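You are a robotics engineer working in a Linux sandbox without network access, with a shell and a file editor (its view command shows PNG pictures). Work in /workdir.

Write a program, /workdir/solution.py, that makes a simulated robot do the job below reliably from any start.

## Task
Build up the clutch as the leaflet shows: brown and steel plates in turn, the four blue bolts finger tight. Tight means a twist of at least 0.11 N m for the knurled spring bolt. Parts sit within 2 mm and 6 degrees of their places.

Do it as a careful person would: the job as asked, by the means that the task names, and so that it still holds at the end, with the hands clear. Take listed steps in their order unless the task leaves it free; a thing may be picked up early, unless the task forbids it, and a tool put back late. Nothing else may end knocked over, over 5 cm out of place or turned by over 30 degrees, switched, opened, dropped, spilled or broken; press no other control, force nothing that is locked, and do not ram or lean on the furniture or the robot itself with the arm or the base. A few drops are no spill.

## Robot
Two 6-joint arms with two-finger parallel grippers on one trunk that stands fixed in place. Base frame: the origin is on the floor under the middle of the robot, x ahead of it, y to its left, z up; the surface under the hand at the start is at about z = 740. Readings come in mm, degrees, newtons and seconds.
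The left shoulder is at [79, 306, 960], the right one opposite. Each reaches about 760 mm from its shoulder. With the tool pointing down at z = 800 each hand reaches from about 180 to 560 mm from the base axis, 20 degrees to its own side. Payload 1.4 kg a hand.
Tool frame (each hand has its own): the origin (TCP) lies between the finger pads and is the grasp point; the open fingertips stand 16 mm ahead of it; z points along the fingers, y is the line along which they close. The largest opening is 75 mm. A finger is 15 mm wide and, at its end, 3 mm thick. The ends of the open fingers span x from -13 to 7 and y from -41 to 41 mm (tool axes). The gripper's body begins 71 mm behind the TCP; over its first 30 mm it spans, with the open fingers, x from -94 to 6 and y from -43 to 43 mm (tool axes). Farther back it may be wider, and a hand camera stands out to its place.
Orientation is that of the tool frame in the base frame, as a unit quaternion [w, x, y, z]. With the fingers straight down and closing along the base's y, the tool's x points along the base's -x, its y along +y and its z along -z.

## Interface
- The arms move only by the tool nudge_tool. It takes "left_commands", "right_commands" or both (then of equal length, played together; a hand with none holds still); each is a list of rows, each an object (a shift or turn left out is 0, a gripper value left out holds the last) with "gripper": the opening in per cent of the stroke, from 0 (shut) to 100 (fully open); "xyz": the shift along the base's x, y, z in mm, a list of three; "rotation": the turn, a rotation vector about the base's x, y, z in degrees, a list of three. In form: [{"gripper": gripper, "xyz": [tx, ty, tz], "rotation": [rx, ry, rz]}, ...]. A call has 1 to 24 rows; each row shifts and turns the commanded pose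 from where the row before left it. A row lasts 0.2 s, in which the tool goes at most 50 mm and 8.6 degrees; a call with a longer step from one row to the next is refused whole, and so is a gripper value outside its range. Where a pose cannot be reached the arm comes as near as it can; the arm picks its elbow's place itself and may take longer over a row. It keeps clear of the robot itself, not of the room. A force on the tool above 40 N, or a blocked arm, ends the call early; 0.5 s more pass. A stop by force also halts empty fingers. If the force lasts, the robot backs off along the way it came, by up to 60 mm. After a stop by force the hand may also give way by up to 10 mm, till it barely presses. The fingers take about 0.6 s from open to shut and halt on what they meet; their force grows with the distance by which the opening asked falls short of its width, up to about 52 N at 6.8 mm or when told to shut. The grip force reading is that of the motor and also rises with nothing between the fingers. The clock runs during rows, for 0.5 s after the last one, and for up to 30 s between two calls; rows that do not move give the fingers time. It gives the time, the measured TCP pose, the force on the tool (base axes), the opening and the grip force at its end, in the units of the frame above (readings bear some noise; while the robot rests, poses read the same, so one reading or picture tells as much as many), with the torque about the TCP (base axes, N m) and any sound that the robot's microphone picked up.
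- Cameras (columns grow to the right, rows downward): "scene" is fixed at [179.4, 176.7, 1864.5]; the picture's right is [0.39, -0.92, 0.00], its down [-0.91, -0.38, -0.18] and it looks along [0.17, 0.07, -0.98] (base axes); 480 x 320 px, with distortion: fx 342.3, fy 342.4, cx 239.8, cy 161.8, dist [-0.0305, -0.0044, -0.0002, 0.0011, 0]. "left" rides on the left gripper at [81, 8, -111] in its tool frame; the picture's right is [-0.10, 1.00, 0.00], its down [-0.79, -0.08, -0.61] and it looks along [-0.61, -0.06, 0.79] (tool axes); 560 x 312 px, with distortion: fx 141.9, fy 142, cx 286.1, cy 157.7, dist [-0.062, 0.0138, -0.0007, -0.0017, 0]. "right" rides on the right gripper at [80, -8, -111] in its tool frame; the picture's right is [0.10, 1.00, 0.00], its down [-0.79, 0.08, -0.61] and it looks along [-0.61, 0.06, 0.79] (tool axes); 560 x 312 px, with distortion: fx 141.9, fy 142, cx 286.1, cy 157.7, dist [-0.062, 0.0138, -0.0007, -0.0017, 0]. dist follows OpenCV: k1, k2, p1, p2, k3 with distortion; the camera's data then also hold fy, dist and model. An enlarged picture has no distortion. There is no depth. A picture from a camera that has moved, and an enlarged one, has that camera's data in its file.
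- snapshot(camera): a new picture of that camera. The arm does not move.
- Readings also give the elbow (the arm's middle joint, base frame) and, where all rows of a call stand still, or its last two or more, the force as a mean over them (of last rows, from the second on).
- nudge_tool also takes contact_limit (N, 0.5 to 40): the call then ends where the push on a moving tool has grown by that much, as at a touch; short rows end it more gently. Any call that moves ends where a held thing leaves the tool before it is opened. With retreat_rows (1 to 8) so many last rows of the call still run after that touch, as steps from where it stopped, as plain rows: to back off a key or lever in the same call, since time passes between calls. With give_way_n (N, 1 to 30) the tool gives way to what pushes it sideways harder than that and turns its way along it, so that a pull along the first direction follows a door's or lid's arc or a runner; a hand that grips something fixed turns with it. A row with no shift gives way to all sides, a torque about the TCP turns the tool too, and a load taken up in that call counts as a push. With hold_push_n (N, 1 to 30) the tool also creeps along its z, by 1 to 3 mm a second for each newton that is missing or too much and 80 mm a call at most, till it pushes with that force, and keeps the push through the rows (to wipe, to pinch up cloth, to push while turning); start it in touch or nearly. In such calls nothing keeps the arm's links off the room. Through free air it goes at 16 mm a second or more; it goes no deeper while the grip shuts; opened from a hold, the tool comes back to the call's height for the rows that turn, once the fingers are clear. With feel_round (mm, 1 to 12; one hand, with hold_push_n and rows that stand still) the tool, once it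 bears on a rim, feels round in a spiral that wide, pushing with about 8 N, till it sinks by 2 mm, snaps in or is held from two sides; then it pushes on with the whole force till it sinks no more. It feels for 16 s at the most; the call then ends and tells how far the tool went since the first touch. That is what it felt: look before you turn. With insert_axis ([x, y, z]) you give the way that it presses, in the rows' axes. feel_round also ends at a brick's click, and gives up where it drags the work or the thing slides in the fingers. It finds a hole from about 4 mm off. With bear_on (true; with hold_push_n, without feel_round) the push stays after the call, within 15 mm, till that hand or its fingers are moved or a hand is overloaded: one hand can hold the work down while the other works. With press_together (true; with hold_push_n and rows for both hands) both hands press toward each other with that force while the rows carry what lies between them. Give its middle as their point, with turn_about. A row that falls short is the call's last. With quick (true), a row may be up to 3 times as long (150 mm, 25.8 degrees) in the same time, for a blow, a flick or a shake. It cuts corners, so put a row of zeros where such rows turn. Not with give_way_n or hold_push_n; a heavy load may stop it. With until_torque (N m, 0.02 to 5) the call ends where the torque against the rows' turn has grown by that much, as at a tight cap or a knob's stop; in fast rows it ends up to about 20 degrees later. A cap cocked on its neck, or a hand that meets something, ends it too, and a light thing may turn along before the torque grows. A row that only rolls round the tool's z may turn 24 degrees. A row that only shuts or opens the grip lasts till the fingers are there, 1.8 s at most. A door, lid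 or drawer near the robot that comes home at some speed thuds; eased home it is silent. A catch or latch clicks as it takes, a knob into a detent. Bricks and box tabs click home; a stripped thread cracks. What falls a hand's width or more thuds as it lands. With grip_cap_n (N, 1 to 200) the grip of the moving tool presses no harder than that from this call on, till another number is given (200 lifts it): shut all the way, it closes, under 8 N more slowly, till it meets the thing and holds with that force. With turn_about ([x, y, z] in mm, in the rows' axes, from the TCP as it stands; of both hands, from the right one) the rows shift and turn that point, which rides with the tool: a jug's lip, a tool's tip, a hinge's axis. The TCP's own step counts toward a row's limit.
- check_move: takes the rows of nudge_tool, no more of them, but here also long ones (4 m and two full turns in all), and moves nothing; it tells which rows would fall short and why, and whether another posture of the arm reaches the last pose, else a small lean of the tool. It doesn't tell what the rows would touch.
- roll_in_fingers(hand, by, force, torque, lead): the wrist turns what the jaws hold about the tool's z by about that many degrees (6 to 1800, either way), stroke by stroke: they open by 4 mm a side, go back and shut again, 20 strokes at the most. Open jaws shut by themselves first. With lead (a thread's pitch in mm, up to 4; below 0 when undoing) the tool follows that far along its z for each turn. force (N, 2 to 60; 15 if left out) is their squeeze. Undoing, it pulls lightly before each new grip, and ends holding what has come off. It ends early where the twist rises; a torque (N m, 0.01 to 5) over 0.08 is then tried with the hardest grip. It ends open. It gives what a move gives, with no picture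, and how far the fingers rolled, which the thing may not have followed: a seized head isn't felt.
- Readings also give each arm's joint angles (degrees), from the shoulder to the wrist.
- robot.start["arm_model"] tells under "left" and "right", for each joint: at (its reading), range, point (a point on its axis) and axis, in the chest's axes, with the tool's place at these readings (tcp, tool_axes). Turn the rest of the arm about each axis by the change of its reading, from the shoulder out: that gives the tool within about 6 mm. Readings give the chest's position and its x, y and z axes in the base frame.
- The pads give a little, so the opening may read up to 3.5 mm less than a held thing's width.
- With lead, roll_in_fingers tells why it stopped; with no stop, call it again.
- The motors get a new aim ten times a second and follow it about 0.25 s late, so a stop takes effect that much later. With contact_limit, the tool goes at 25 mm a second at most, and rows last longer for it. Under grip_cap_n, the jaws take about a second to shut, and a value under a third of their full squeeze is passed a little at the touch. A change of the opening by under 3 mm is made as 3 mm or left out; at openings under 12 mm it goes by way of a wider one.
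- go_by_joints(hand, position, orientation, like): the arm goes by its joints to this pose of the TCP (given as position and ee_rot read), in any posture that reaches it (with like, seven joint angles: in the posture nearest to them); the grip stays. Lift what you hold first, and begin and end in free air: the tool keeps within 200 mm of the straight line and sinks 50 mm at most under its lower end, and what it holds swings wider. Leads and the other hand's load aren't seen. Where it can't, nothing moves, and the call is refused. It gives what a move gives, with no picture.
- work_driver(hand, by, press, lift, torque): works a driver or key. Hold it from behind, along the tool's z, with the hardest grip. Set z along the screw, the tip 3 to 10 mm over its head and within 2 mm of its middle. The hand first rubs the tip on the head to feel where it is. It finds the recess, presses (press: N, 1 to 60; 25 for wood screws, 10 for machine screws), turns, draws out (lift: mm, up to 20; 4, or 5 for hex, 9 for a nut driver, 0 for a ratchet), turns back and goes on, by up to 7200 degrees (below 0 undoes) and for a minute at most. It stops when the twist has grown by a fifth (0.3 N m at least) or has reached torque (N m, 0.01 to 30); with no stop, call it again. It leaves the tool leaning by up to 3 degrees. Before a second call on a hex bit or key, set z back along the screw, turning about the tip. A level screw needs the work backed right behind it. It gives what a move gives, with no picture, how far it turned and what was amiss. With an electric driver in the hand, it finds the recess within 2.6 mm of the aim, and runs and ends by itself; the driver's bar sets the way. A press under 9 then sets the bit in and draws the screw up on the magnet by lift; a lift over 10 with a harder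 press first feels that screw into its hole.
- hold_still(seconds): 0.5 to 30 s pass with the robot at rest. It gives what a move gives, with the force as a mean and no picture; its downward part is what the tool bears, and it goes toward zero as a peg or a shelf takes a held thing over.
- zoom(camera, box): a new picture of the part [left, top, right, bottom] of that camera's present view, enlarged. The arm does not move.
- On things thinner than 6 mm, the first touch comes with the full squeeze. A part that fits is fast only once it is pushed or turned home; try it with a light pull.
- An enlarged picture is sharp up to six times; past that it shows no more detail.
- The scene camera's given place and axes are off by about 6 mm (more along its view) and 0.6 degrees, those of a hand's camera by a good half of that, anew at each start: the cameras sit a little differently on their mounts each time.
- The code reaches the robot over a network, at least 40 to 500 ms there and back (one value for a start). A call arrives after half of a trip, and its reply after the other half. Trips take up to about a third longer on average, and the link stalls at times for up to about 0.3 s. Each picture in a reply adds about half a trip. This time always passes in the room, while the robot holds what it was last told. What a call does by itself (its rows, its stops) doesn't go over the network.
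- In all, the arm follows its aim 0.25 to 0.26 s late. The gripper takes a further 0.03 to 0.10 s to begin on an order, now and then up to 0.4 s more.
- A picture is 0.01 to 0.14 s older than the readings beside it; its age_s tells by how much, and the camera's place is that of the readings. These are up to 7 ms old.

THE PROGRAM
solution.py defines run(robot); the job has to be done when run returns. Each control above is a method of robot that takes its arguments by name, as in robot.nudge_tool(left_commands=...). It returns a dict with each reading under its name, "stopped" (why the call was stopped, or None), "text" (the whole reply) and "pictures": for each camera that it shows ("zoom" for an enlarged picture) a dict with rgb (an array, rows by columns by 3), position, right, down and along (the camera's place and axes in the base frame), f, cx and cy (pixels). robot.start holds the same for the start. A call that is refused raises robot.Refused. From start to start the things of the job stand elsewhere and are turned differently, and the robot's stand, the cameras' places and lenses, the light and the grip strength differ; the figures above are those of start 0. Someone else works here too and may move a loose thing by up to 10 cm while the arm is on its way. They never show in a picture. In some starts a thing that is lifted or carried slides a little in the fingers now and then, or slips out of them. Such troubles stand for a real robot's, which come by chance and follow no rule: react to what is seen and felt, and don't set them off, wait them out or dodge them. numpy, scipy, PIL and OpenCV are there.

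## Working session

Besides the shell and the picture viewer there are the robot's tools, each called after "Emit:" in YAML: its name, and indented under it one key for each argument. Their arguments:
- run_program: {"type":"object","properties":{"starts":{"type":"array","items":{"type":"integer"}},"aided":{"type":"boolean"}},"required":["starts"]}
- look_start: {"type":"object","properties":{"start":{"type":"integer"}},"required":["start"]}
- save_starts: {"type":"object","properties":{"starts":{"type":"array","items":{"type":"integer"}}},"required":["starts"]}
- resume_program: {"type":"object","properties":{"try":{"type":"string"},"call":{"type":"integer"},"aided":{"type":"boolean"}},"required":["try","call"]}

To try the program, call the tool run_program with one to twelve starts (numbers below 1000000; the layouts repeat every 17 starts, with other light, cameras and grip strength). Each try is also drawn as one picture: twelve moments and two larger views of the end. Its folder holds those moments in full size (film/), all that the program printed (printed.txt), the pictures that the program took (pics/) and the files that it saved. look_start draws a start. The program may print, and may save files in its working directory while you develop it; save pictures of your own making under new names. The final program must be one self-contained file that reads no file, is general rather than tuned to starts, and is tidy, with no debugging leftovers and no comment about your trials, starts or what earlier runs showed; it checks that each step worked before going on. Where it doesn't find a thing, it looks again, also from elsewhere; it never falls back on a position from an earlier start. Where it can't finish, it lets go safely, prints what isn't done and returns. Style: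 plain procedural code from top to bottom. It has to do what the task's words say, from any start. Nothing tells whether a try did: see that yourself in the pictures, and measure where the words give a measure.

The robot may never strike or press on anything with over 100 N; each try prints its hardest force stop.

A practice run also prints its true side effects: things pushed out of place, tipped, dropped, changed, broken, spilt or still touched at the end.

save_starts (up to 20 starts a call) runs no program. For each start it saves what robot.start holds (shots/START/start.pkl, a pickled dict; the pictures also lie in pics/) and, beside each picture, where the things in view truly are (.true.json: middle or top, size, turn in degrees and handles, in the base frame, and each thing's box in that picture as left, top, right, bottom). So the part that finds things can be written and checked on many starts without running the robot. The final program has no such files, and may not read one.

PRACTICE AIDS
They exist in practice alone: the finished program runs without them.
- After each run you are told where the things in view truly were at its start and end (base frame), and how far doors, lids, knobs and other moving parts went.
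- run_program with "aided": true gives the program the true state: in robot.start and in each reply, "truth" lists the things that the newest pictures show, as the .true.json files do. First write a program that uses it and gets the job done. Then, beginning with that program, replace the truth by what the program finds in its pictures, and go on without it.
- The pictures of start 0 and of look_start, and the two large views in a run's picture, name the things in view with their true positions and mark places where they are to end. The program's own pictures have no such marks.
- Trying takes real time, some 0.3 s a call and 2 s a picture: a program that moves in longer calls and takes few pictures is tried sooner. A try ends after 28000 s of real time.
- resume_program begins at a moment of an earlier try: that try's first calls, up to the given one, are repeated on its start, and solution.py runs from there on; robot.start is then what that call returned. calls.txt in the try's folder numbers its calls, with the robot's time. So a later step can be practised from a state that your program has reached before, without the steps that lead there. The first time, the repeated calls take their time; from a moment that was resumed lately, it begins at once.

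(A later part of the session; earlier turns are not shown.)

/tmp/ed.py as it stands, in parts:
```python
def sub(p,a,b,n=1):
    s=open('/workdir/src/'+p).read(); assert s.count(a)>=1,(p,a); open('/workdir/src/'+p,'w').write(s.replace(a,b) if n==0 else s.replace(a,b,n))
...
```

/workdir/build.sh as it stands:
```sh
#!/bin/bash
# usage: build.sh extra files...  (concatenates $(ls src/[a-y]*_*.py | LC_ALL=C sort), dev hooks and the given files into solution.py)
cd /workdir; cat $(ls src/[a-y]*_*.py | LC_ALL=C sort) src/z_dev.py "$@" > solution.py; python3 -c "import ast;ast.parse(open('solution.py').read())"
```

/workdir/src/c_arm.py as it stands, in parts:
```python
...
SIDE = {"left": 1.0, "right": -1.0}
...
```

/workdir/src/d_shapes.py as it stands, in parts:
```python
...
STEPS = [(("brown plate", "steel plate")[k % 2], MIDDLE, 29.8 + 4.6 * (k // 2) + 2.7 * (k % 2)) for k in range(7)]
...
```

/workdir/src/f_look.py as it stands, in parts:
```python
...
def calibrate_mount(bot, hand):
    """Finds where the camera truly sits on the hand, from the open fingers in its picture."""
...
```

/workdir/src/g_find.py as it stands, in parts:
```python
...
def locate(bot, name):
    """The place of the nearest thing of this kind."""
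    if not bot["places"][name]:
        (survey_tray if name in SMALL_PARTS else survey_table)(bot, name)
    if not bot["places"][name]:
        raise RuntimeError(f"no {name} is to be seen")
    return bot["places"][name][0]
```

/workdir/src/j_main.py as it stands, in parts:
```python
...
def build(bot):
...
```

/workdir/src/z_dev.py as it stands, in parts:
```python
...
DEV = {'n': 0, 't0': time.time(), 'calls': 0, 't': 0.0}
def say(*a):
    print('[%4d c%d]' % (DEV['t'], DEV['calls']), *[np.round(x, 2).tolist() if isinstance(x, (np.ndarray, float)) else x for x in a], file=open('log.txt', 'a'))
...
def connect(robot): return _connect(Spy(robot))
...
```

```bash
cd /workdir; cat src/h_handle*
```

```text
# ---------------------------------------------------------------- choosing a grip
# A site is where a part is taken or set: the part's pose there, the things round it, and how wide the fingers open.

CAMERA_BODY = np.array([89.0, 0.0, -122.0])
CAMERA_LENS = np.array([81.0, 0.0, -111.0])
TRUNK_FRONT = 195.0
OUT_OF_REACH = 500.0


def grasp_pose(part, heading, lean, side=1):
    """The tool's pose in the part's frame, with the middle of the pads' level chord on the part."""
    R = tool_rotation(heading, lean)
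    outward, up = R.T @ polar(1, heading), R[2]
    corner = np.array([FINGER_FRONT, 0, FINGER_END])
    back = np.c_[[FINGER_FRONT] + FINGER_BACK[::-1], np.zeros(6), [FINGER_END] + FINGER_DEPTHS[::-1]] - corner
    rise = part["touch"] - part["tip"]
    middle = (np.interp(rise, back @ up, back @ outward) - rise * np.tan(np.radians(lean))) / 2
    return frame(polar(side * part["offset"], heading + 90, part["tip"]) - R @ (corner + middle * outward), R)


def solid_points(T, solids):
    """Points on a thing's tubes."""
    points = [polar(outer, a, z) + [*centre, 0] for centre, _, outer, low, high in solids
              for a in np.arange(0, 360, max(5, 170 / outer)) for z in np.arange(high, low, -6)]
    return apply(T, np.reshape(points, (-1, 3)))


def obstacles_round(bot, hand, pose, things=()):
    """Points on the basket, the green tray's rim and the given things, apart from what stands at the pose."""
    shift = bot["shift"][hand]
    points = [solid_points(shift @ T, bot["solids"] + KINDS["basket"]["solids"][:1]) for T in bot["places"]["basket"]]
    points += [apply(shift @ T, tray_outline(67, 107, 12, 12, ANY, np.zeros(3))[:, :3]) for T in bot["places"]["green tray"]]
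    points += [solid_points(T, KINDS[name]["solids"]) for name, T in things if np.linalg.norm((T - pose)[:2, 3]) > 8]
    points = np.vstack(points + [np.zeros((0, 3))])
    return points[np.linalg.norm(points - pose[:3, 3], axis=1) < 190]


def reach_cost(hand, T):
    """How awkward a tool pose is, counting the lift from it."""
    if abs(wrap(heading_of(T) - bearing_of(T[:3, 3], shoulder(hand)))) > 95:
        return np.inf
    if min(joint_margin(hand, T), joint_margin(hand, raised(T, max(30.0, CARRY_HEIGHT + 25 - T[2, 3])))) < 4:
        return np.inf
    q = inverse(hand, T)
    return 0.5 * abs(q[5]) + abs(q[4] - 90) + 10 * max(0.0, TRUNK_FRONT - apply(T, CAMERA_BODY)[0]) + 4 * max(0.0, 70 - q[2])


def site_cost(hand, T, site):
    """How awkward a tool pose is at a site, with how near the fingers and the camera come to other things."""
    cost = reach_cost(hand, T)
    if cost > OUT_OF_REACH or apply(inv(site["shift"]) @ T, CAMERA_BODY)[2] < TABLE + 35:
        return np.inf
    points = apply(inv(T), site["obstacles"])
    clearance = np.linalg.norm(points - CAMERA_BODY, axis=1).min(initial=99) - 18
    points = points[in_fingers(points, site["opening"], 5)]
    cost += sum(more for margin, more in ((0.5, 150), (2, 40), (3.5, 20), (5, 10)) if clearance < margin or in_fingers(points, site["opening"], margin).any())
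    for pose, solids in site["screens"]:
        cost += 120 * behind_solids(apply(inv(pose), site["marks"]), apply(inv(pose) @ T, CAMERA_LENS), solids).mean()
    return cost + 8 * max(0.0, abs(wrap(heading_of(inv(site["shift"]) @ T), 180)) - 25) if site["rails"] else cost


def turn_costs(hand, site, grasp, step):
    return {turn: site_cost(hand, site["pose"] @ flat(0, 0, 0, turn) @ grasp, site) for turn in range(0, 360, step)}


def source_site(bot, hand, part, pose, things=()):
    """Plates lie on rails that run away from the robot, so the fingers have to close across them."""
    screens = [(T, KINDS[name]["solids"]) for name, T in things if 8 < np.linalg.norm((T - pose)[:2, 3]) < 130 and name in SMALL_PARTS]
    return {"pose": pose, "obstacles": obstacles_round(bot, hand, pose, things), "opening": part["width"] + part["gap"],
            "rails": part["offset"] > 0, "shift": bot["shift"][hand], "screens": screens, "marks": part_outline(part, pose, 2)}


def target_site(bot, hand, part, target):
    pose = bot["shift"][hand] @ target["place"] @ flat(0, 0, -max(0, target["need"]) - target["extra"])
    obstacles = np.zeros((0, 3)) if part["offset"] else obstacles_round(bot, hand, pose)
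    return {"pose": pose, "obstacles": obstacles, "opening": part["width"] + 3, "rails": target["rails"], "shift": bot["shift"][hand], "screens": []}


def plan_grasp(hand, part, source, target):
    """The easiest grip with which the hand can take the part at one site and set it at another, or None."""
    first, step = part["headings"]
    plans = []
    for lean in range(8, 53, 4):
        for side in (1, -1) if part["offset"] else (1,):
            taking, setting = [turn_costs(hand, site, grasp_pose(part, first, lean, side), step) for site in (source, target)]
            for turn, cost in taking.items():
                cost += min(setting[other % 360] for other in range(turn, turn + 360, part["period"] or step))
                plans.append((cost + lean, lean, side, first + turn))
    cost, lean, side, heading = min(plans)
    if cost > OUT_OF_REACH:
        return None
    return {"cost": cost, "lean": lean, "grasp": grasp_pose(part, heading, lean, side), "pivot": polar(side * part["offset"], heading + 90, part["touch"])}


# ---------------------------------------------------------------- steering by pictures
# A sighting is the tool's goal as the newest picture shows it, the way up from there, and the point of the tool that counts.

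def miss_of(bot, hand, seen):
    """How far the hand is from a sighted goal: sideways (a vector), above it, and turned."""
    here = bot["pose"][hand]
    miss = apply(here, seen["point"]) - apply(seen["goal"], seen["point"])
    above = float(miss @ seen["up"])
    return miss - above * seen["up"], above, float(np.linalg.norm(difference(here, seen["goal"])[1]))


def way_again(bot, hand, seen, height, clear):
    """Legs that rise to `clear` over the goal and come down to `height` over it.  Small misses are partly chance,
    so they are only partly made up for."""
    here, up = bot["pose"][hand], seen["up"]
    aside, above, turn = miss_of(bot, hand, seen)
    R = seen["goal"][:3, :3] if turn > 1.2 else here[:3, :3]
    point = apply(here, seen["point"])
    for miss in (aside, (above - height) * up):
        point = point - miss * np.clip(0.4 + np.linalg.norm(miss) / 6, 0.55, 1.0)
    legs = [(raised(here, clear - above, up), 12)] if clear - above > 2 else []
    return legs + way_down(hand, frame(point - R @ seen["point"], R), max(clear - height, 13.0), up)


def steer(bot, hand, sight, height, clear, tolerance, heights, angle=2.0):
    """Comes down again and again till a picture shows the hand at `height` over the goal.  Gives that sighting."""
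    pressed = 0.0
    for attempt in range(12):
        seen = sight()
        aside, above, turn = miss_of(bot, hand, seen)
        say('   steer', height, 'aside', rot(2, -heading_of(seen['goal'])) @ aside, 'above', above, 'turn', turn, 'pressed', pressed)
        slack = 1 + 0.15 * max(0, attempt - 3)
        if np.linalg.norm(aside) < tolerance * slack and heights[0] * slack < above - height < heights[1] * slack and turn < angle * slack:
            return seen
        if pressed > 6 and above - height < 12:
            raise RuntimeError("the hand comes down on something")
        far = np.linalg.norm(aside) > 6 or turn > 5
        legs = way_again(bot, hand, seen, max(height, clear) if far else height, clear)
        move(bot, hand, legs)
        short = (bot["pose"][hand] - legs[-1][0])[:3, 3] @ seen["up"]
        pressed = pressed + min(short, 4.0) if short > 1.5 else 0.0
    raise RuntimeError("the hand doesn't settle at its goal")


# ---------------------------------------------------------------- picking

def part_outline(part, pose, extra=0.0):
    return outline(pose, part["radius"] + extra, part["low"] - extra / 2, part["top"] + extra / 2)


def play_in_fingers(part, pose, pivot):
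    """Information matrix of a gripped part's pose: it mostly pivots between the pads or slides along its axis."""
    pads = inv(pose) @ frame(apply(pose, pivot))
    moves = np.array([log6(pads @ exp6(0.01 * unit) @ inv(pads)) / 0.01 for unit in np.eye(6)]).T
    loose = part["loose"]
    spread = moves @ np.diag(np.array([loose, 0.3, loose, 3 * loose, part["pitch"], 3 * loose]) ** 2) @ moves.T
    return np.linalg.inv(spread + np.diag([0, 0, 0.7 ** 2, 0, 0, 2.0 ** 2]))


def check_held(bot, hand, view=None):
    """Finds how the held part sits in the fingers."""
    held, tool = bot["held"][hand], bot["pose"][hand]
    shape, guess = held["part"]["bare"], tool @ held["pose"]
    view = view or look(bot, hand, part_outline(held["part"], guess, 5))
    view = {**view, "hidden": covering(bot, hand, with_held=False)}
    starts = [guess] + [T for _, T in shifted_poses(view, visible(view, shape, guess), guess, 25)]
    pose, share = max([refit(view, shape, T, held["play"], tool @ held["taken"], (9, 6)) for T in starts], key=lambda fit: fit[1])
    draw(view, shape, pose, share, held["name"])
    if share > held["part"]["sure"] - 0.32:
        held["pose"] = inv(tool) @ pose
    say('   held', share, log6(inv(held['taken']) @ held['pose']), bot['opening'][hand])


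def landmark_for(bot, place):
    """The basket or the green tray, whichever stands nearer to a place."""
    names = [name for name in ("basket", "green tray") if bot["places"][name]]
    return min(names, key=lambda name: np.linalg.norm((bot["places"][name][0] - place)[:2, 3]))


def look_round(bot, hand, name, place):
    """From over a noted place: the part's pose, the things round it, and whether the picture told how the table lies."""
    small = name in SMALL_PARTS
    level = bool(see_landmark(bot, hand, "green tray", 30)) if small else False
    guess = bot["shift"][hand] @ place
    view = look(bot, hand, part_outline(KINDS[name], guess, 50 if small else 40))
    things = find(bot, hand, view, SMALL_PARTS if small else [name], spots_round(place[:2, 3], 56 if small else 48), name)
    poses = sorted([T for other, T in things if other == name], key=lambda T: np.linalg.norm((T - guess)[:2, 3]))
    if not poses:
        forget(bot, name, place)
        bot["mistaken"].append((name, place))
        raise RuntimeError(f"the {name} is not where it was seen")
    say('found', name, log6(inv(guess) @ poses[0]), len(things), level)
    farther = [(other, bot["shift"][hand] @ T) for other in SMALL_PARTS for T in bot["places"][other]]
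    things += [(other, T) for other, T in farther if all(np.linalg.norm((T - seen)[:2, 3]) > 14 for _, seen in things + [(name, guess)])]
    return poses[0], [(other, T) for other, T in things if T is not poses[0]], level


def pick(bot, hand, name, place, target):
    """Takes the part at a place with a grip that suits the target, and lifts it."""
    part = KINDS[name]
    clear = part["top"] - part["tip"] + 5
    if name in SMALL_PARTS:
        bot["shift"][hand] = bot["last shift"].get((hand, "green tray"), bot["shift"][hand])
    pose, level = bot["shift"][hand] @ place, False
    things = [(other, bot["shift"][hand] @ T) for other in SMALL_PARTS for T in bot["places"][other]]
    for turn in range(3):
        plan = plan_grasp(hand, part, source_site(bot, hand, part, pose, things), target_site(bot, hand, part, target))
        if plan is None:
            note(bot, name, inv(bot["shift"][hand]) @ pose)
            raise RuntimeError(f"the {name} is out of the {hand} hand's reach")
        say('plan', hand, name, plan['lean'], heading_of(pose @ plan['grasp']), plan['cost'])
        hover = raised(pose @ plan["grasp"], clear + 40)
        if turn == 2 or (turn == 1 and np.linalg.norm(difference(bot["pose"][hand], hover)[1]) < 15):
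            break
        travel(bot, hand, hover, part["width"] + part["gap"])
        pose, things, level = look_round(bot, hand, name, inv(bot["shift"][hand]) @ pose)
    upright = bot["shift"][hand][:3, :3] if level else pose[:3, :3]
    if np.linalg.norm((bot["pose"][hand] - hover)[:2, 3]) > 12:
        travel(bot, hand, hover)
    move(bot, hand, way_down(hand, raised(pose @ plan["grasp"], clear + 3), 13))

    def sight():
        nonlocal pose
        view = {**look(bot, hand, part_outline(part, pose, 7)), "hidden": covering(bot, hand, others=things)}
        expected = frame(pose[:3, 3], upright @ rot(2, yaw_of(frame(R=upright.T) @ pose)))
        tilt = 0.15 if level and name == "bolt" else 0.6 if level else 1.5
        pose, share = search(view, part["shape"], pose, (5, 5, 5, tilt, tilt, 3), 7, enough=0.9, expected=expected)
        draw(view, part["shape"], pose, share, name)
        say('   part', share, log6(inv(expected) @ pose))
        if share < 0.4:
            raise RuntimeError(f"the {name} is lost from sight")
        return {"goal": pose @ plan["grasp"], "up": pose[:3, 2], "point": [0, 0, FINGER_END]}

    seen = steer(bot, hand, sight, 0.0, clear, 1.6, (-1.5, 1.2))
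    taken, source = inv(bot["pose"][hand]) @ pose, inv(bot["shift"][hand]) @ pose
    send(bot, hand, [grip_row(0)])
    say('grip', bot['opening'][hand], bot['reply'][hand + '_finger_force'], log6(plan['grasp'] @ taken))
    if not -5 < bot["opening"][hand] - part["width"] < 2:
        send(bot, hand, [grip_row(part["width"] + part["gap"])])
        raise RuntimeError(f"the fingers missed the {name}")
    forget(bot, name, source)
    taken = frame([0, -apply(taken, plan["pivot"])[1], 0]) @ taken
    bot["held"][hand] = {"name": name, "part": part, "pose": taken, "taken": taken, "play": play_in_fingers(part, taken, plan["pivot"]),
                         "source": flat(*source[:2, 3], TABLE + part["rest"], yaw_of(source))}
    lift(bot, hand, 40, seen["up"])
    check_held(bot, hand)


# ---------------------------------------------------------------- setting parts down
# A target is the place where a part first meets its guide or its ground, the landmark to steer by, and how far to go on.

def basket_target(bot, part, spot):
    return {"place": locate(bot, "basket") @ flat(*spot, part["mouth"]), "landmark": "basket", "need": part["need"], "extra": part["extra"],
            "tolerance": part["tolerance"], "rails": False}


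def table_target(bot, part, place):
    return {"place": place, "landmark": landmark_for(bot, place), "need": -5.0, "extra": 3.5, "tolerance": 3.5, "rails": part["offset"] > 0}


def see_target(bot, hand, target, radius=7):
    held = bot["held"][hand]
    near = np.linalg.norm((bot["places"][target["landmark"]][0] - target["place"])[:2, 3]) < 60
    more = part_outline(held["part"], bot["pose"][hand] @ held["pose"], 3) if near else np.zeros((0, 3))
    view = see_landmark(bot, hand, target["landmark"], radius, more) or see_landmark(bot, hand, target["landmark"], radius + 35, more)
    if view is None:
        raise RuntimeError(f"the {target['landmark']} is lost from sight")
    return view if near else None


def aim_at(bot, hand, target, offset=0.0):
    """The sighting that has the held part at the target, `offset` farther from the hand."""
    held, place = bot["held"][hand], bot["shift"][hand] @ target["place"]
    goal = place @ flat(0, 0, 0, held["turn"]) @ inv(held["pose"])
    return {"goal": frame(polar(offset, heading_of(goal))) @ goal, "up": place[:3, 2], "point": apply(held["pose"], [0, 0, held["part"]["low"]])}


def lower_in(bot, hand, target):
    """Lowers the held part step by step from where it hovers.  Tells whether it went in, and where the hand was last sent."""
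    seen, need = aim_at(bot, hand, target), target["need"]
    sent, aimed = bot["pose"][hand], miss_of(bot, hand, seen)[1]
    step = aimed + np.clip(need + 3, 0, 2.5)
    while True:
        lower = raised(sent, -step, seen["up"])
        move(bot, hand, [(lower, 2.5)], origin=sent)
        sent, aimed = lower, aimed - step
        see_target(bot, hand, target)
        aside, above, turn = miss_of(bot, hand, aim_at(bot, hand, target))
        say('   lower', aimed, 'aside', rot(2, -heading_of(seen['goal'])) @ aside, 'above', above, 'turn', turn, bot['reply'][hand + '_wrist_force'])
        if above < -need or above - aimed > (3.5 if above > -1 else 7.0):
            return above < -need, sent
        step = np.clip(need + aimed + 1, 3, max(3, 3 - aimed))


def bring(bot, hand, target):
    """Brings the held part into its guide.  A picture tells distance worst, so new tries go a little nearer or farther.
    Gives where the hand was last sent."""
    held = bot["held"][hand]
    part = held["part"]
    bot["shift"][hand] = bot["last shift"].get((hand, target["landmark"]), bot["shift"][hand])
    costs = turn_costs(hand, target_site(bot, hand, part, target), inv(held["pose"]), part["period"] or 5)
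    held["turn"] = min(costs, key=costs.get)
    over = max(0, TABLE + POST_TOP - target["place"][2, 3] - part["low"]) + 25
    say('bring', hand, held['name'], held['turn'], costs[held['turn']], inverse(hand, aim_at(bot, hand, target)['goal']))
    travel(bot, hand, raised(aim_at(bot, hand, target)["goal"], over))
    see_target(bot, hand, target, 30)
    check_held(bot, hand)
    goal = aim_at(bot, hand, target)["goal"]
    move(bot, hand, [(raised(goal, over - 5), 12)] + way_down(hand, raised(goal, 12), 13))
    for offset in (-0.2, -0.9, 0.7, 0.0, -1.7, 1.5, -0.5, 0.5, -2.5, 2.3):
        def sight():
            check_held(bot, hand, see_target(bot, hand, target))
            return aim_at(bot, hand, target, offset)

        seen = steer(bot, hand, sight, 3.5, 12.0, target["tolerance"], (-2.5, 2.5), 1.5)
        again = way_again(bot, hand, seen, 3.5, 12.0)
        entered, sent = lower_in(bot, hand, target)
        if entered:
            return sent
        move(bot, hand, again, origin=sent)
    raise RuntimeError(f"the {held['name']} doesn't go in")


def set_part(bot, hand, target):
    """Sets the held part at the target, lets go and lifts the hand off it."""
    part = bot["held"][hand]["part"]
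    sent = bring(bot, hand, target)
    up = bot["shift"][hand][:3, 2]
    if target["extra"]:
        lower = raised(sent, -target["extra"], up)
        move(bot, hand, [(lower, 2.5)], origin=sent)
        sent = lower
    bot["held"][hand] = None
    send(bot, hand, [grip_row(part["width"] + 3), STILL])
    lift(bot, hand, 55, up, sent)


def set_down(bot, hand, place):
    name = bot["held"][hand]["name"]
    set_part(bot, hand, table_target(bot, KINDS[name], place))
    note(bot, name, place)


def relay(bot, name, place):
    """The other hand brings a part that lies too far to the rails from which the first steel plate came."""
    part = KINDS[name]
    if bot["rails"] is None:
        raise RuntimeError(f"there is no free place within reach for the {name}")
    on_rails = part["radius"] > 30
    free = flat(bot["rails"][0] - (0 if part["offset"] else 20), bot["rails"][1], TABLE + (11 if on_rails else 4), 0 if part["offset"] else 45)
    park(bot, BUILDER)
    pick(bot, HELPER, name, place, table_target(bot, part, free))
    set_down(bot, HELPER, free)
    park(bot, HELPER)
    return free
```

```bash
cd /workdir; cat src/ha_seat* src/i_bolts* src/j_main* src/z_dev*; cat tools/lg.sh; cat /tmp/ed.py; cat /tmp/t1.py
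```

```text
# ---------------------------------------------------------------- checking that a part sits

def tipped(direction, angle):
    """A turn that raises the side toward `direction`."""
    return exp6(np.r_[0, 0, 0, polar(angle, direction - 90)])


def see_seat(bot, name, spot, height):
    """A picture of the basket from the builder's hand, and the part's seat in it."""
    part, basket = KINDS[name], locate(bot, "basket")
    more = outline(bot["shift"][BUILDER] @ basket, 40, height, height + part["top"] + 12)
    view = see_landmark(bot, BUILDER, "basket", 12, more) or see_landmark(bot, BUILDER, "basket", 45, more)
    if view is None:
        raise RuntimeError("the basket is lost from sight")
    return view, bot["shift"][BUILDER] @ basket @ flat(*spot, height)


def sits(view, name, seat):
    """Whether the picture shows the part level on its seat."""
    part = KINDS[name]
    fits = [refit(view, part["bare"], seat @ flat(0, 0, 0, yaw), (0.7, 0.7, 1, 1, 1, 2), first=(5, 4)) for yaw in ((0,) if part["period"] else part["yaws"])]
    pose, share = max(fits, key=lambda fit: fit[1])
    off = inv(seat) @ pose
    draw(view, part["bare"], pose, share, name)
    say('SEAT', name, share, log6(off))
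    return share > part["sure"] - 0.12 and abs(off[2, 3]) < 1.7 and tilt_of(off) < 2.5 and right_metal(view, part, pose)


def hang_of(view, name, seat):
    """The pose, in its seat's frame, of a part that hangs on its guide; None if the picture shows no such part."""
    part = KINDS[name]
    room = max(8.0, part["mouth"] + 2 - (seat[2, 3] - TABLE))
    steepest = 12 if part["radius"] > 30 else 36 if part["top"] < 5 else 9
    guesses = [seat @ flat(0, 0, lift) @ tipped(direction, angle) for lift in np.linspace(2, room, int(room / 5) + 2)
               for angle in np.linspace(0, steepest, 4) for direction in range(0, 360 if angle else 1, 45)]
    found = [pair for T in guesses for pair in shifted_poses(view, visible(view, part["bare"], T), T, 12, 1)]
    fits = [refit(view, part["bare"], T, (2, 2, 4, 5, 5, 3), first=(9, 6, 5)) for _, T in sorted(found, key=lambda pair: -pair[0])[:12]]
    pose, share = max(fits, key=lambda fit: fit[1], default=(seat, 0.0))
    draw(view, part["bare"], pose, share, name)
    say('HANG', name, share, log6(inv(seat) @ pose))
    return inv(seat) @ pose if share > part["sure"] - 0.15 and right_metal(view, part, pose) else None


def press_home(bot, name, spot, height, hang):
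    """Presses with the shut fingertips on the high side of a part that hangs."""
    part, hand = KINDS[name], BUILDER
    seat = locate(bot, "basket") @ flat(*spot, height)
    high = bearing_of(-hang[:3, 2])
    tips = {"tip": 0.0, "touch": 0.05, "offset": 0.0}
    _, inner, outer, _, top = max(part["solids"], key=lambda solid: solid[2])
    radius = 0.0 if outer < 5 else max(outer - 7, (inner + outer) / 2 + 0.5, 0.8 * outer)
    options = []
    for aside in range(-180, 180, 15):
        point = apply(hang, hang[:3, :3].T @ polar(radius, high + aside) + [0, 0, top])
        pose = bot["shift"][hand] @ seat @ flat(*point[:2], max(top, point[2] - 8))
        site = {"pose": pose, "obstacles": obstacles_round(bot, hand, pose), "opening": 0.0, "rails": False, "shift": bot["shift"][hand], "screens": []}
        lower = radius * np.sin(np.radians(tilt_of(hang))) * (1 - np.cos(np.radians(aside)))
        for lean in range(8, 53, 8) if lower < 0.3 * radius * np.sin(np.radians(tilt_of(hang))) + 0.5 else ():
            options += [(cost + lean + 40 * lower, lean, turn, tuple(point)) for turn, cost in turn_costs(hand, site, grasp_pose(tips, 0, lean), 15).items()]
    cost, lean, turn, point = min(options)
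    say('tamp', cost, lean, turn, np.array(point), high, tilt_of(hang))
    if cost > OUT_OF_REACH:
        raise RuntimeError(f"the {name} hangs out of reach")
    touch = seat @ frame(point) @ grasp_pose(tips, turn, lean)
    over = max(12.0, POST_TOP + 4 - height - point[2])
    travel(bot, hand, raised(bot["shift"][hand] @ touch, over + 15), 0)

    def sight():
        see_seat(bot, name, spot, height)
        return {"goal": bot["shift"][hand] @ touch, "up": bot["shift"][hand][:3, 2], "point": [FINGER_FRONT, 0, FINGER_END]}

    seen = steer(bot, hand, sight, 4.0, over, 1.4, (-2.5, 2.5))
    sent, depth = bot["pose"][hand], -miss_of(bot, hand, seen)[1]
    while depth < min(point[2] - top + 5, 20) and (bot["pose"][hand] - sent)[2, 3] < 7:
        lower = raised(sent, -4, seen["up"])
        move(bot, hand, [(lower, 2)], origin=sent)
        sent, depth = lower, depth + 4
        say('   press', depth, (bot["pose"][hand] - sent)[:3, 3], bot['reply'][hand + '_wrist_force'])
    lift(bot, hand, 60, seen["up"], sent)


def settle(bot, name, spot, height):
    """Sees to it that the part that was let go sits.  Tells whether it does."""
    for attempt in range(5):
        view, seat = see_seat(bot, name, spot, height)
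        if sits(view, name, seat):
            return True
        hang = hang_of(view, name, seat)
        if hang is None or (abs(hang[2, 3]) < 1.7 and tilt_of(hang) < 2.5):
            watch_from(bot, BUILDER, seat[:2, 3] + [(0, 0), (0, 90), (0, -90)][attempt % 3], 60)
        else:
            press_home(bot, name, spot, height, hang)
    return False


# ---------------------------------------------------------------- turning the bolts

BOSS_TOP = 69.0
LEAST_TWIST = 0.11


def bolt_height(bot, post, guess):
    """The height of the bolt's head over the table, from a picture; None if it doesn't stand in the post."""
    view = see_landmark(bot, BUILDER, "basket", 10, outline(bot["shift"][BUILDER] @ post, 12, BOLT_TIGHT, guess + 14))
    if view is None:
        return None
    axis = bot["shift"][BUILDER] @ post
    view["hidden"] = covering(bot, BUILDER, with_held=False)
    pose, share = max([refit(view, bolt_shape, axis @ flat(0, 0, guess + more), (0.15, 0.15, 3, 0.1, 0.1, 1), first=(6, 5)) for more in (0, -2, 2)],
                      key=lambda fit: fit[1])
    draw(view, bolt_shape, pose, share, 'bolt')
    say('   bolt', share, log6(inv(axis) @ pose))
    return (inv(axis) @ pose)[2, 3] if share > 0.5 else None


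def finger_height(head):
    """The fingertips stay over the spring and the pressure plate's boss."""
    return max(head + 2.5, BOSS_TOP + 2.0)


def plan_stroke(bot, post):
    """Tool poses along the longest easy clockwise stroke round the post, with the fingertips at its foot's level."""
    grip = {"tip": 0.0, "touch": 3.5, "offset": 0.0}
    axis = bot["shift"][BUILDER] @ post
    toward = bearing_of(axis[:3, 3], shoulder(BUILDER)) - yaw_of(axis)
    options = []
    for lean in range(12, 53, 4):
        ends = []
        for way in (1, -1):
            for swing in range(0, 76, 5):
                T = axis @ flat(0, 0, 80) @ grasp_pose(grip, toward + way * swing, lean)
                if joint_margin(BUILDER, T) < 7 or apply(T, CAMERA_BODY)[0] < TRUNK_FRONT:
                    break
            ends.append(swing - 5)
        options.append((sum(ends) - lean, lean, ends))
    _, lean, (before, after) = max(options)
    if before + after < 20:
        raise RuntimeError("the bolt is out of reach")
    say('stroke', lean, before, after)
    headings = np.linspace(toward + before, toward - after, int(np.ceil((before + after) / 36)) + 1)
    return [post @ grasp_pose(grip, heading, lean) for heading in headings], before + after


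def twist_on(bot, post):
    """The torque with which the bolt bears against the hand, about the post."""
    axis, reply = bot["shift"][BUILDER] @ post, bot["reply"]
    lever = (bot["pose"][BUILDER] - axis)[:3, 3] / 1000
    return float((np.array(reply[BUILDER + "_moment"]) + np.cross(lever, reply[BUILDER + "_wrist_force"])) @ axis[:3, 2])


def tighten(bot, spot, head):
    """Turns the bolt that stands in a post, stroke by stroke, till it is down and the fingers feel it tight."""
    post, width = locate(bot, "basket") @ flat(*spot, 0), KINDS["bolt"]["width"]
    stroke, angle = plan_stroke(bot, post)
    hand, wide = BUILDER, width + 13

    # Over the head, learn how the readings err along the stroke.
    shifts = []
    for pose in stroke[::-1]:
        goal = bot["shift"][hand] @ raised(pose, head + 19)
        if shifts:
            move(bot, hand, [(goal, 12)], rest=2)
        else:
            travel(bot, hand, goal, wide)
        if not see_landmark(bot, hand, "basket", 15):
            raise RuntimeError("the basket is lost from sight")
        shifts.insert(0, bot["shift"][hand])

    def sight():
        if not see_landmark(bot, hand, "basket", 8):
            raise RuntimeError("the basket is lost from sight")
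        return {"goal": bot["shift"][hand] @ raised(stroke[0], finger_height(head)), "up": bot["shift"][hand][:3, 2], "point": [0, 0, FINGER_END]}

    steer(bot, hand, sight, 0.0, 13.0, 1.6, (-1.0, 1.5))
    lead, twists, firm = np.zeros(3), [], 0
    for count in range(int(360 * 14 / angle)):
        shifts[0] = bot["shift"][hand]
        path = [shift @ raised(pose, finger_height(head)) for shift, pose in zip(shifts, stroke)]
        down = head > BOLT_TIGHT + 3
        send(bot, hand, [grip_row(width - 3.2)] + rows_through(bot["pose"][hand], [(raised(T, -1.2 * down), 12) for T in path[1:]]) + [STILL] * 3)
        twists.append(twist_on(bot, post))
        gripped = bot["opening"][hand] > width - 2.6
        say('  stroke', count, 'head', head, 'twist', twists[-1], bot['reply']['left_moment'], bot['reply']['left_wrist_force'], bot['opening'][hand], bot['reply']['left_finger_force'], (bot['pose'][hand] - path[-1])[:3, 3], np.linalg.norm(difference(bot['pose'][hand], path[-1])[1]))
        firm = firm + 1 if gripped and len(twists) > 3 and twists[-1] - np.percentile(twists, 30) > 1.5 * LEAST_TWIST else 0
        back = [(T, 12) for T in path[-2:0:-1]] + [(frame(lead) @ path[0], 12)]
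        send(bot, hand, [grip_row(wide)] + rows_through(bot["pose"][hand], back) + [STILL])
        head = max(BOLT_TIGHT, head - angle / 360)
        if count % 3 == 2 or firm or not gripped:
            seen = bolt_height(bot, post, head)
            if seen is None:
                raise RuntimeError("the bolt is lost from sight")
            head = (head + 2 * seen) / 3
        if firm >= 3 and head < BOLT_TIGHT + 1:
            lift(bot, hand, 45, bot["shift"][hand][:3, 2])
            return
        aside, above, _ = miss_of(bot, hand, {"goal": bot["shift"][hand] @ raised(stroke[0], finger_height(head)), "up": np.array([0, 0, 1.0]), "point": [0, 0, FINGER_END]})
        say('     back', rot(2, -heading_of(path[0])) @ aside, above, lead)
        lead = np.clip(lead - 0.6 * (aside + [0, 0, above]), -10, 10)
        if np.linalg.norm(aside) > 3 or not -2 < above < 2.5:
            steer(bot, hand, sight, 0.0, 0.0, 2.2, (-1.5, 2.0), 3.0)
    raise RuntimeError("the bolt doesn't get tight")


# ---------------------------------------------------------------- the job

def fetch(bot, name, target):
    """Takes the next part of this kind into the builder's hand."""
    part, place = KINDS[name], locate(bot, name)
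    if name == "steel plate" and bot["rails"] is None:
        bot["rails"] = place[:2, 3]
    source = source_site(bot, BUILDER, part, bot["shift"][BUILDER] @ place)
    near = bot["rails"] is not None and np.linalg.norm(place[:2, 3] - bot["rails"]) < 40
    if not near and np.linalg.norm(place[:2, 3] - shoulder(BUILDER)[:2]) > (635 if name != "brown plate" else 700):
        place = relay(bot, name, place)
    park(bot, HELPER)
    pick(bot, BUILDER, name, place, target)


def recover(bot):
    """After a failed attempt: lifts the hands clear."""
    for hand in SIDE:
        for _ in range(3):
            try:
                if bot["pose"][hand][2, 3] < CARRY_HEIGHT + 10:
                    lift(bot, hand, CARRY_HEIGHT + 25 - bot["pose"][hand][2, 3])
                break
            except RuntimeError as trouble:
                print(trouble)
                say('TROUBLE in recover', trouble)


def attempt_step(bot, name, spot, height, state):
    part = KINDS[name]
    target = basket_target(bot, part, spot)
    if not state["set"]:
        if bot["held"][HELPER]:
            set_down(bot, HELPER, bot["held"][HELPER]["source"])
        if not bot["held"][BUILDER]:
            fetch(bot, name, target)
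        set_part(bot, BUILDER, target)
        state["set"] = True
    if name == "bolt":
        head = bolt_height(bot, locate(bot, "basket") @ flat(*spot, 0), state.get("head", BOLT_LOOSE))
        if head is None:
            raise RuntimeError("the bolt doesn't stand in its post")
        tighten(bot, spot, head)
    if not settle(bot, name, spot, height):
        say('NOT SEATED', name)


def run(robot):
    bot = connect(robot)
    for hand in SIDE:
        calibrate_mount(bot, hand)
    build(bot)


def build(bot):
    while bot["steps"]:
        name, spot, height = bot["steps"][0]
        state = {"set": False}
        for attempt in range(5):
            try:
                attempt_step(bot, name, spot, height, state)
                break
            except RuntimeError as trouble:
                print(trouble)
                say('TROUBLE', name, trouble)
                if bot["fallen"]:
                    fallen_hook(bot)
                recover(bot)
                if 'to be seen' in str(trouble) and attempt: break
        else:
            say('GAVE UP', name)
            if bot['held'][BUILDER]: break
        bot["solids"] += [(spot, inner, outer, low + height, high + height) for _, inner, outer, low, high in KINDS[name]["solids"]]
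        bot["steps"].pop(0)
        done_hook(bot, name, spot)
    for hand in SIDE:
        park(bot, hand)


# ---- development hooks (not part of the final program)
import time, pickle, traceback
DEV = {'n': 0, 't0': time.time(), 'calls': 0, 't': 0.0}
def say(*a):
    print('[%4d c%d]' % (DEV['t'], DEV['calls']), *[np.round(x, 2).tolist() if isinstance(x, (np.ndarray, float)) else x for x in a], file=open('log.txt', 'a'))
def draw(view, shape, T, share, label):
    if 'im' not in view['slopes']: view['slopes']['im'] = [cv2.resize(np.clip(view['image'], 0, 255).astype(np.uint8)[:, :, ::-1], None, fx=1.5, fy=1.5, interpolation=cv2.INTER_CUBIC), 0]
    im = view['slopes']['im']; E, px, n = edges_in_view(view, T, visible(view, shape, T))
    if len(E):
        off, st = match_edges(view, px, n, E[:, 6:], 2)
        for u, o, s in zip(px, off, st):
            cv2.circle(im[0], tuple(np.round(((u + .5) * 1.5 - .5) * 8).astype(int)), 6, (0, 255, 0) if s > 0 and abs(o) < 1 else (0, 0, 255), -1, cv2.LINE_AA, 3)
    im[1] += 1
    cv2.putText(im[0], '%s %.2f' % (label, share), (4, 18 * im[1]), 0, .5, (0, 255, 255), 1)
    cv2.imwrite('v%04d.jpg' % DEV['calls'], im[0], [1, 80])
_enlarged = enlarged
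def enlarged(bot, camera, low, high):
    v = _enlarged(bot, camera, low, high); h = bot['held'].get(camera); DEV['n'] += 1
    pickle.dump(dict(n=DEV['n'], call=DEV['calls'], hand=camera, camera=v['camera'], pose=bot['pose'][camera], mount=bot['mount'][camera], opening=bot['opening'].get(camera, 0), shift=bot['shift'][camera],
                     places={k: bot['places'][k] for k in ('basket', 'green tray')}, solids=bot['solids'], held=h and {k: h[k] for k in h if k != 'part'}, name=h and h['name'], step=len(STEPS) - len(bot['steps'])), open('views.pkl', 'ab'))
    return v
class Spy:
    def __init__(self, robot): self.r = robot; self.start = robot.start; self.Refused = robot.Refused
    def __getattr__(self, k):
        f = getattr(self.r, k)
        def g(**a):
            DEV['calls'] += 1; r = f(**a); DEV['t'] = r.get('t', DEV['t'])
            if r.get('stopped'): say('STOP', r['stopped'], r.get('left_wrist_force'), r.get('right_wrist_force'))
            for l in r.get('text', '').split('\n'):
                if 'sound' in l or 'short' in l: say('TEXT', l[:200])
            return r
        return g
_connect = connect
def connect(robot): return _connect(Spy(robot))
def true_things(bot, camera='left'):
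    t = bot['robot'].snapshot(camera=camera).get('truth') or []; return t['things'] if isinstance(t, dict) else t
WORD = {'pressure plate': 'red pres', 'push rod': 'rod', 'needle bearing': 'bearing', 'spring': 'clutch spring', 'brown plate': 'brown', 'steel plate': 'steel'}
def keep(bot):
    pickle.dump({k: v for k, v in bot.items() if k not in ('robot', 'reply', 'held')}, open('bot%d.pkl' % DEV['calls'], 'wb'))
def done_hook(bot, name, spot):
    t = true_things(bot) if 'truth' in bot['robot'].start else []; b = [x for x in t if 'basket' in x['name']]
    if b:
        c = b[0]['centre']; t = [x for x in t if WORD.get(name, name) in x['name'] and np.hypot(x['centre'][0] - c[0], x['centre'][1] - c[1]) < 70]
        say('TRUE', name, c[:2], b[0]['yaw'], [(x['centre'][0] - c[0], x['centre'][1] - c[1], x['foot_top_z'], x['tilt']) for x in t])
    say('DONE', len(STEPS) - len(bot['steps']), name, 'real %d cpu %d' % (time.time() - DEV['t0'], time.process_time())); keep(bot)
def fallen_hook(bot):
    name, point = bot['fallen']; keep(bot)
    say('FALLEN', name, point, [(x['centre'], x['foot_top_z'], x['tilt']) for x in true_things(bot) if WORD.get(name, name) in x['name']]); bot['fallen'] = None
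def resume(robot, path):
    bot = pickle.load(open(path, 'rb')); bot['robot'] = Spy(robot); bot['held'] = dict.fromkeys(SIDE)
    take_reading(bot, bot['robot'].hold_still(seconds=0.5)); return bot
_run = run
def run(robot):
    try: _run(robot)
    except Exception: say('CRASH', traceback.format_exc()); raise
#!/bin/bash
# compact log: lg.sh folder [from] [to]
sed -e 's/, /,/g' -e 's/^\[ *\([0-9]*\) c\([0-9]*\)\]/\2/' -e 's/  */ /g' $1/log.txt | sed -n "${2:-1},${3:-\$}p" | cut -c1-${4:-170}

def sub(p,a,b,n=1):
    s=open('/workdir/src/'+p).read(); assert s.count(a)>=1,(p,a); open('/workdir/src/'+p,'w').write(s.replace(a,b) if n==0 else s.replace(a,b,n))
def between(p,a,b,new):
    s=open('/workdir/src/'+p).read(); i=s.index(a); j=s.index(b,i) if b else len(s); open('/workdir/src/'+p,'w').write(s[:i]+new+s[j:])
def run(robot):
    try:
        bot = resume(robot, '/workdir/runs/026_start5/bot127.pkl'); bot.update({'last shift': {}, 'mistaken': []})
        bot['steps'] = STEPS[3:]; bot['solids'] = bot['solids'][:-1]
        say(settle(bot, *bot['steps'][0])); done_hook(bot, 'steel plate', MIDDLE)
    except Exception: say('CRASH', traceback.format_exc()); raise
```

```bash
cd /workdir; tools/lg.sh runs/027_start5; grep -h DONE runs/026_start16/log.txt; grep -h DONE runs/026_start0/log.txt; cat runs/026_start16/printed.txt | tail; free -m; df -h /workdir | tail -1; du -sh runs
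```

```text
2 basket 0.87 
2 SEAT steel plate 0.27 [-0.81,1.35,1.01,-0.29,-0.31,0.84]
2 HANG steel plate 0.85 [-1.15,-2.19,11.32,7.16,-8.47,-1.83]
2 tamp 50.39 16 345 [39.18,30.83,13.28] 39.31 11.09
4 basket 0.9 
4 steer 4.0 aside [-0.37,-1.71,0.1] above 39.97 turn 0.54 pressed 0.0
6 basket 0.86 
6 steer 4.0 aside [-0.26,-1.99,0.11] above 4.5 turn 0.38 pressed 0.0
8 basket 0.87 
8 steer 4.0 aside [-0.93,-2.0,0.13] above 4.12 turn 0.44 pressed 0.0
10 basket 0.86 
10 steer 4.0 aside [0.08,0.31,-0.02] above 3.5 turn 0.51 pressed 0.0
11 press 0.5 [0.64,-0.28,-0.26] [0.2,-0.7,2.2]
12 press 4.5 [0.25,-0.17,0.63] [-0.6,-0.2,2.2]
13 press 8.5 [0.35,0.14,-0.27] [-2.7,0.1,1.3]
14 press 12.5 [-0.54,-0.54,1.62] [0.6,0.5,5.9]
15 press 16.5 [-0.64,-0.33,4.71] [-0.2,-1.6,11.9]
17 basket 0.91 
17 SEAT steel plate 0.91 [0.36,0.3,-0.1,-0.09,-0.11,0.58]
17 True
18 TRUE steel plate [491.0,241.0] -81.0 [(0.0,0.0,[778.0,779.0],0),(0.0,0.0,[773.0,775.0],0)]
18 DONE 3 steel plate real 281 cpu 3
[  63 c59] DONE 1 brown plate real 109 cpu 17
[  91 c81] DONE 2 steel plate real 154 cpu 19
[ 124 c104] DONE 3 brown plate real 200 cpu 20
[ 237 c175] DONE 4 steel plate real 372 cpu 25
[ 275 c202] DONE 5 brown plate real 433 cpu 27
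[ 371 c292] DONE 6 steel plate real 618 cpu 33
[ 402 c316] DONE 7 brown plate real 700 cpu 35
[ 460 c366] DONE 8 push rod real 868 cpu 47
[ 502 c398] DONE 9 pusher real 989 cpu 53
[ 548 c433] DONE 10 needle bearing real 1120 cpu 58
[ 658 c524] DONE 11 washer real 1500 cpu 68
[ 759 c591] DONE 12 pressure plate real 1682 cpu 76
[ 803 c626] DONE 13 spring real 1796 cpu 81
[  68 c56] DONE 1 brown plate real 110 cpu 17
[ 100 c79] DONE 2 steel plate real 165 cpu 19
[ 130 c101] DONE 3 brown plate real 208 cpu 20
[ 160 c123] DONE 4 steel plate real 254 cpu 22
[ 193 c146] DONE 5 brown plate real 307 cpu 23
[ 230 c171] DONE 6 steel plate real 364 cpu 24
[ 267 c196] DONE 7 brown plate real 418 cpu 26
the steel plate is no longer where it stood
the basket is lost from sight
the spring is lost from sight
the spring is lost from sight
the spring is lost from sight
the spring is lost from sight
the spring is lost from sight
               total        used        free      shared  buff/cache   available
Mem:            3984         306        3725          13         155        3678
Swap:              0           0           0
/dev/vda        252G  4.1G   78G   5% /
2.4G	runs
```

```bash
cd /workdir; python3 - <<'E'
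exec(open('/tmp/ed.py').read())
sub('z_dev.py',"DEV['calls'] += 1; r = f(**a)","""if time.time() - DEV['t0'] > DEV.get('limit', 5400): raise TimeoutError('dev limit')
            DEV['calls'] += 1; r = f(**a)""")
E
cat > /tmp/t2.py <<'E'
def run(robot):
    try:
        DEV['limit'] = 800
        bot = connect(robot)
        for hand in SIDE: calibrate_mount(bot, hand)
        locate(bot, 'basket')
        bot['steps'] = STEPS[-4:]
        build(bot)
    except TimeoutError: say('LIMIT')
    except Exception: say('CRASH', traceback.format_exc())
E
./build.sh /tmp/t2.py
```

```text
(no output)
```

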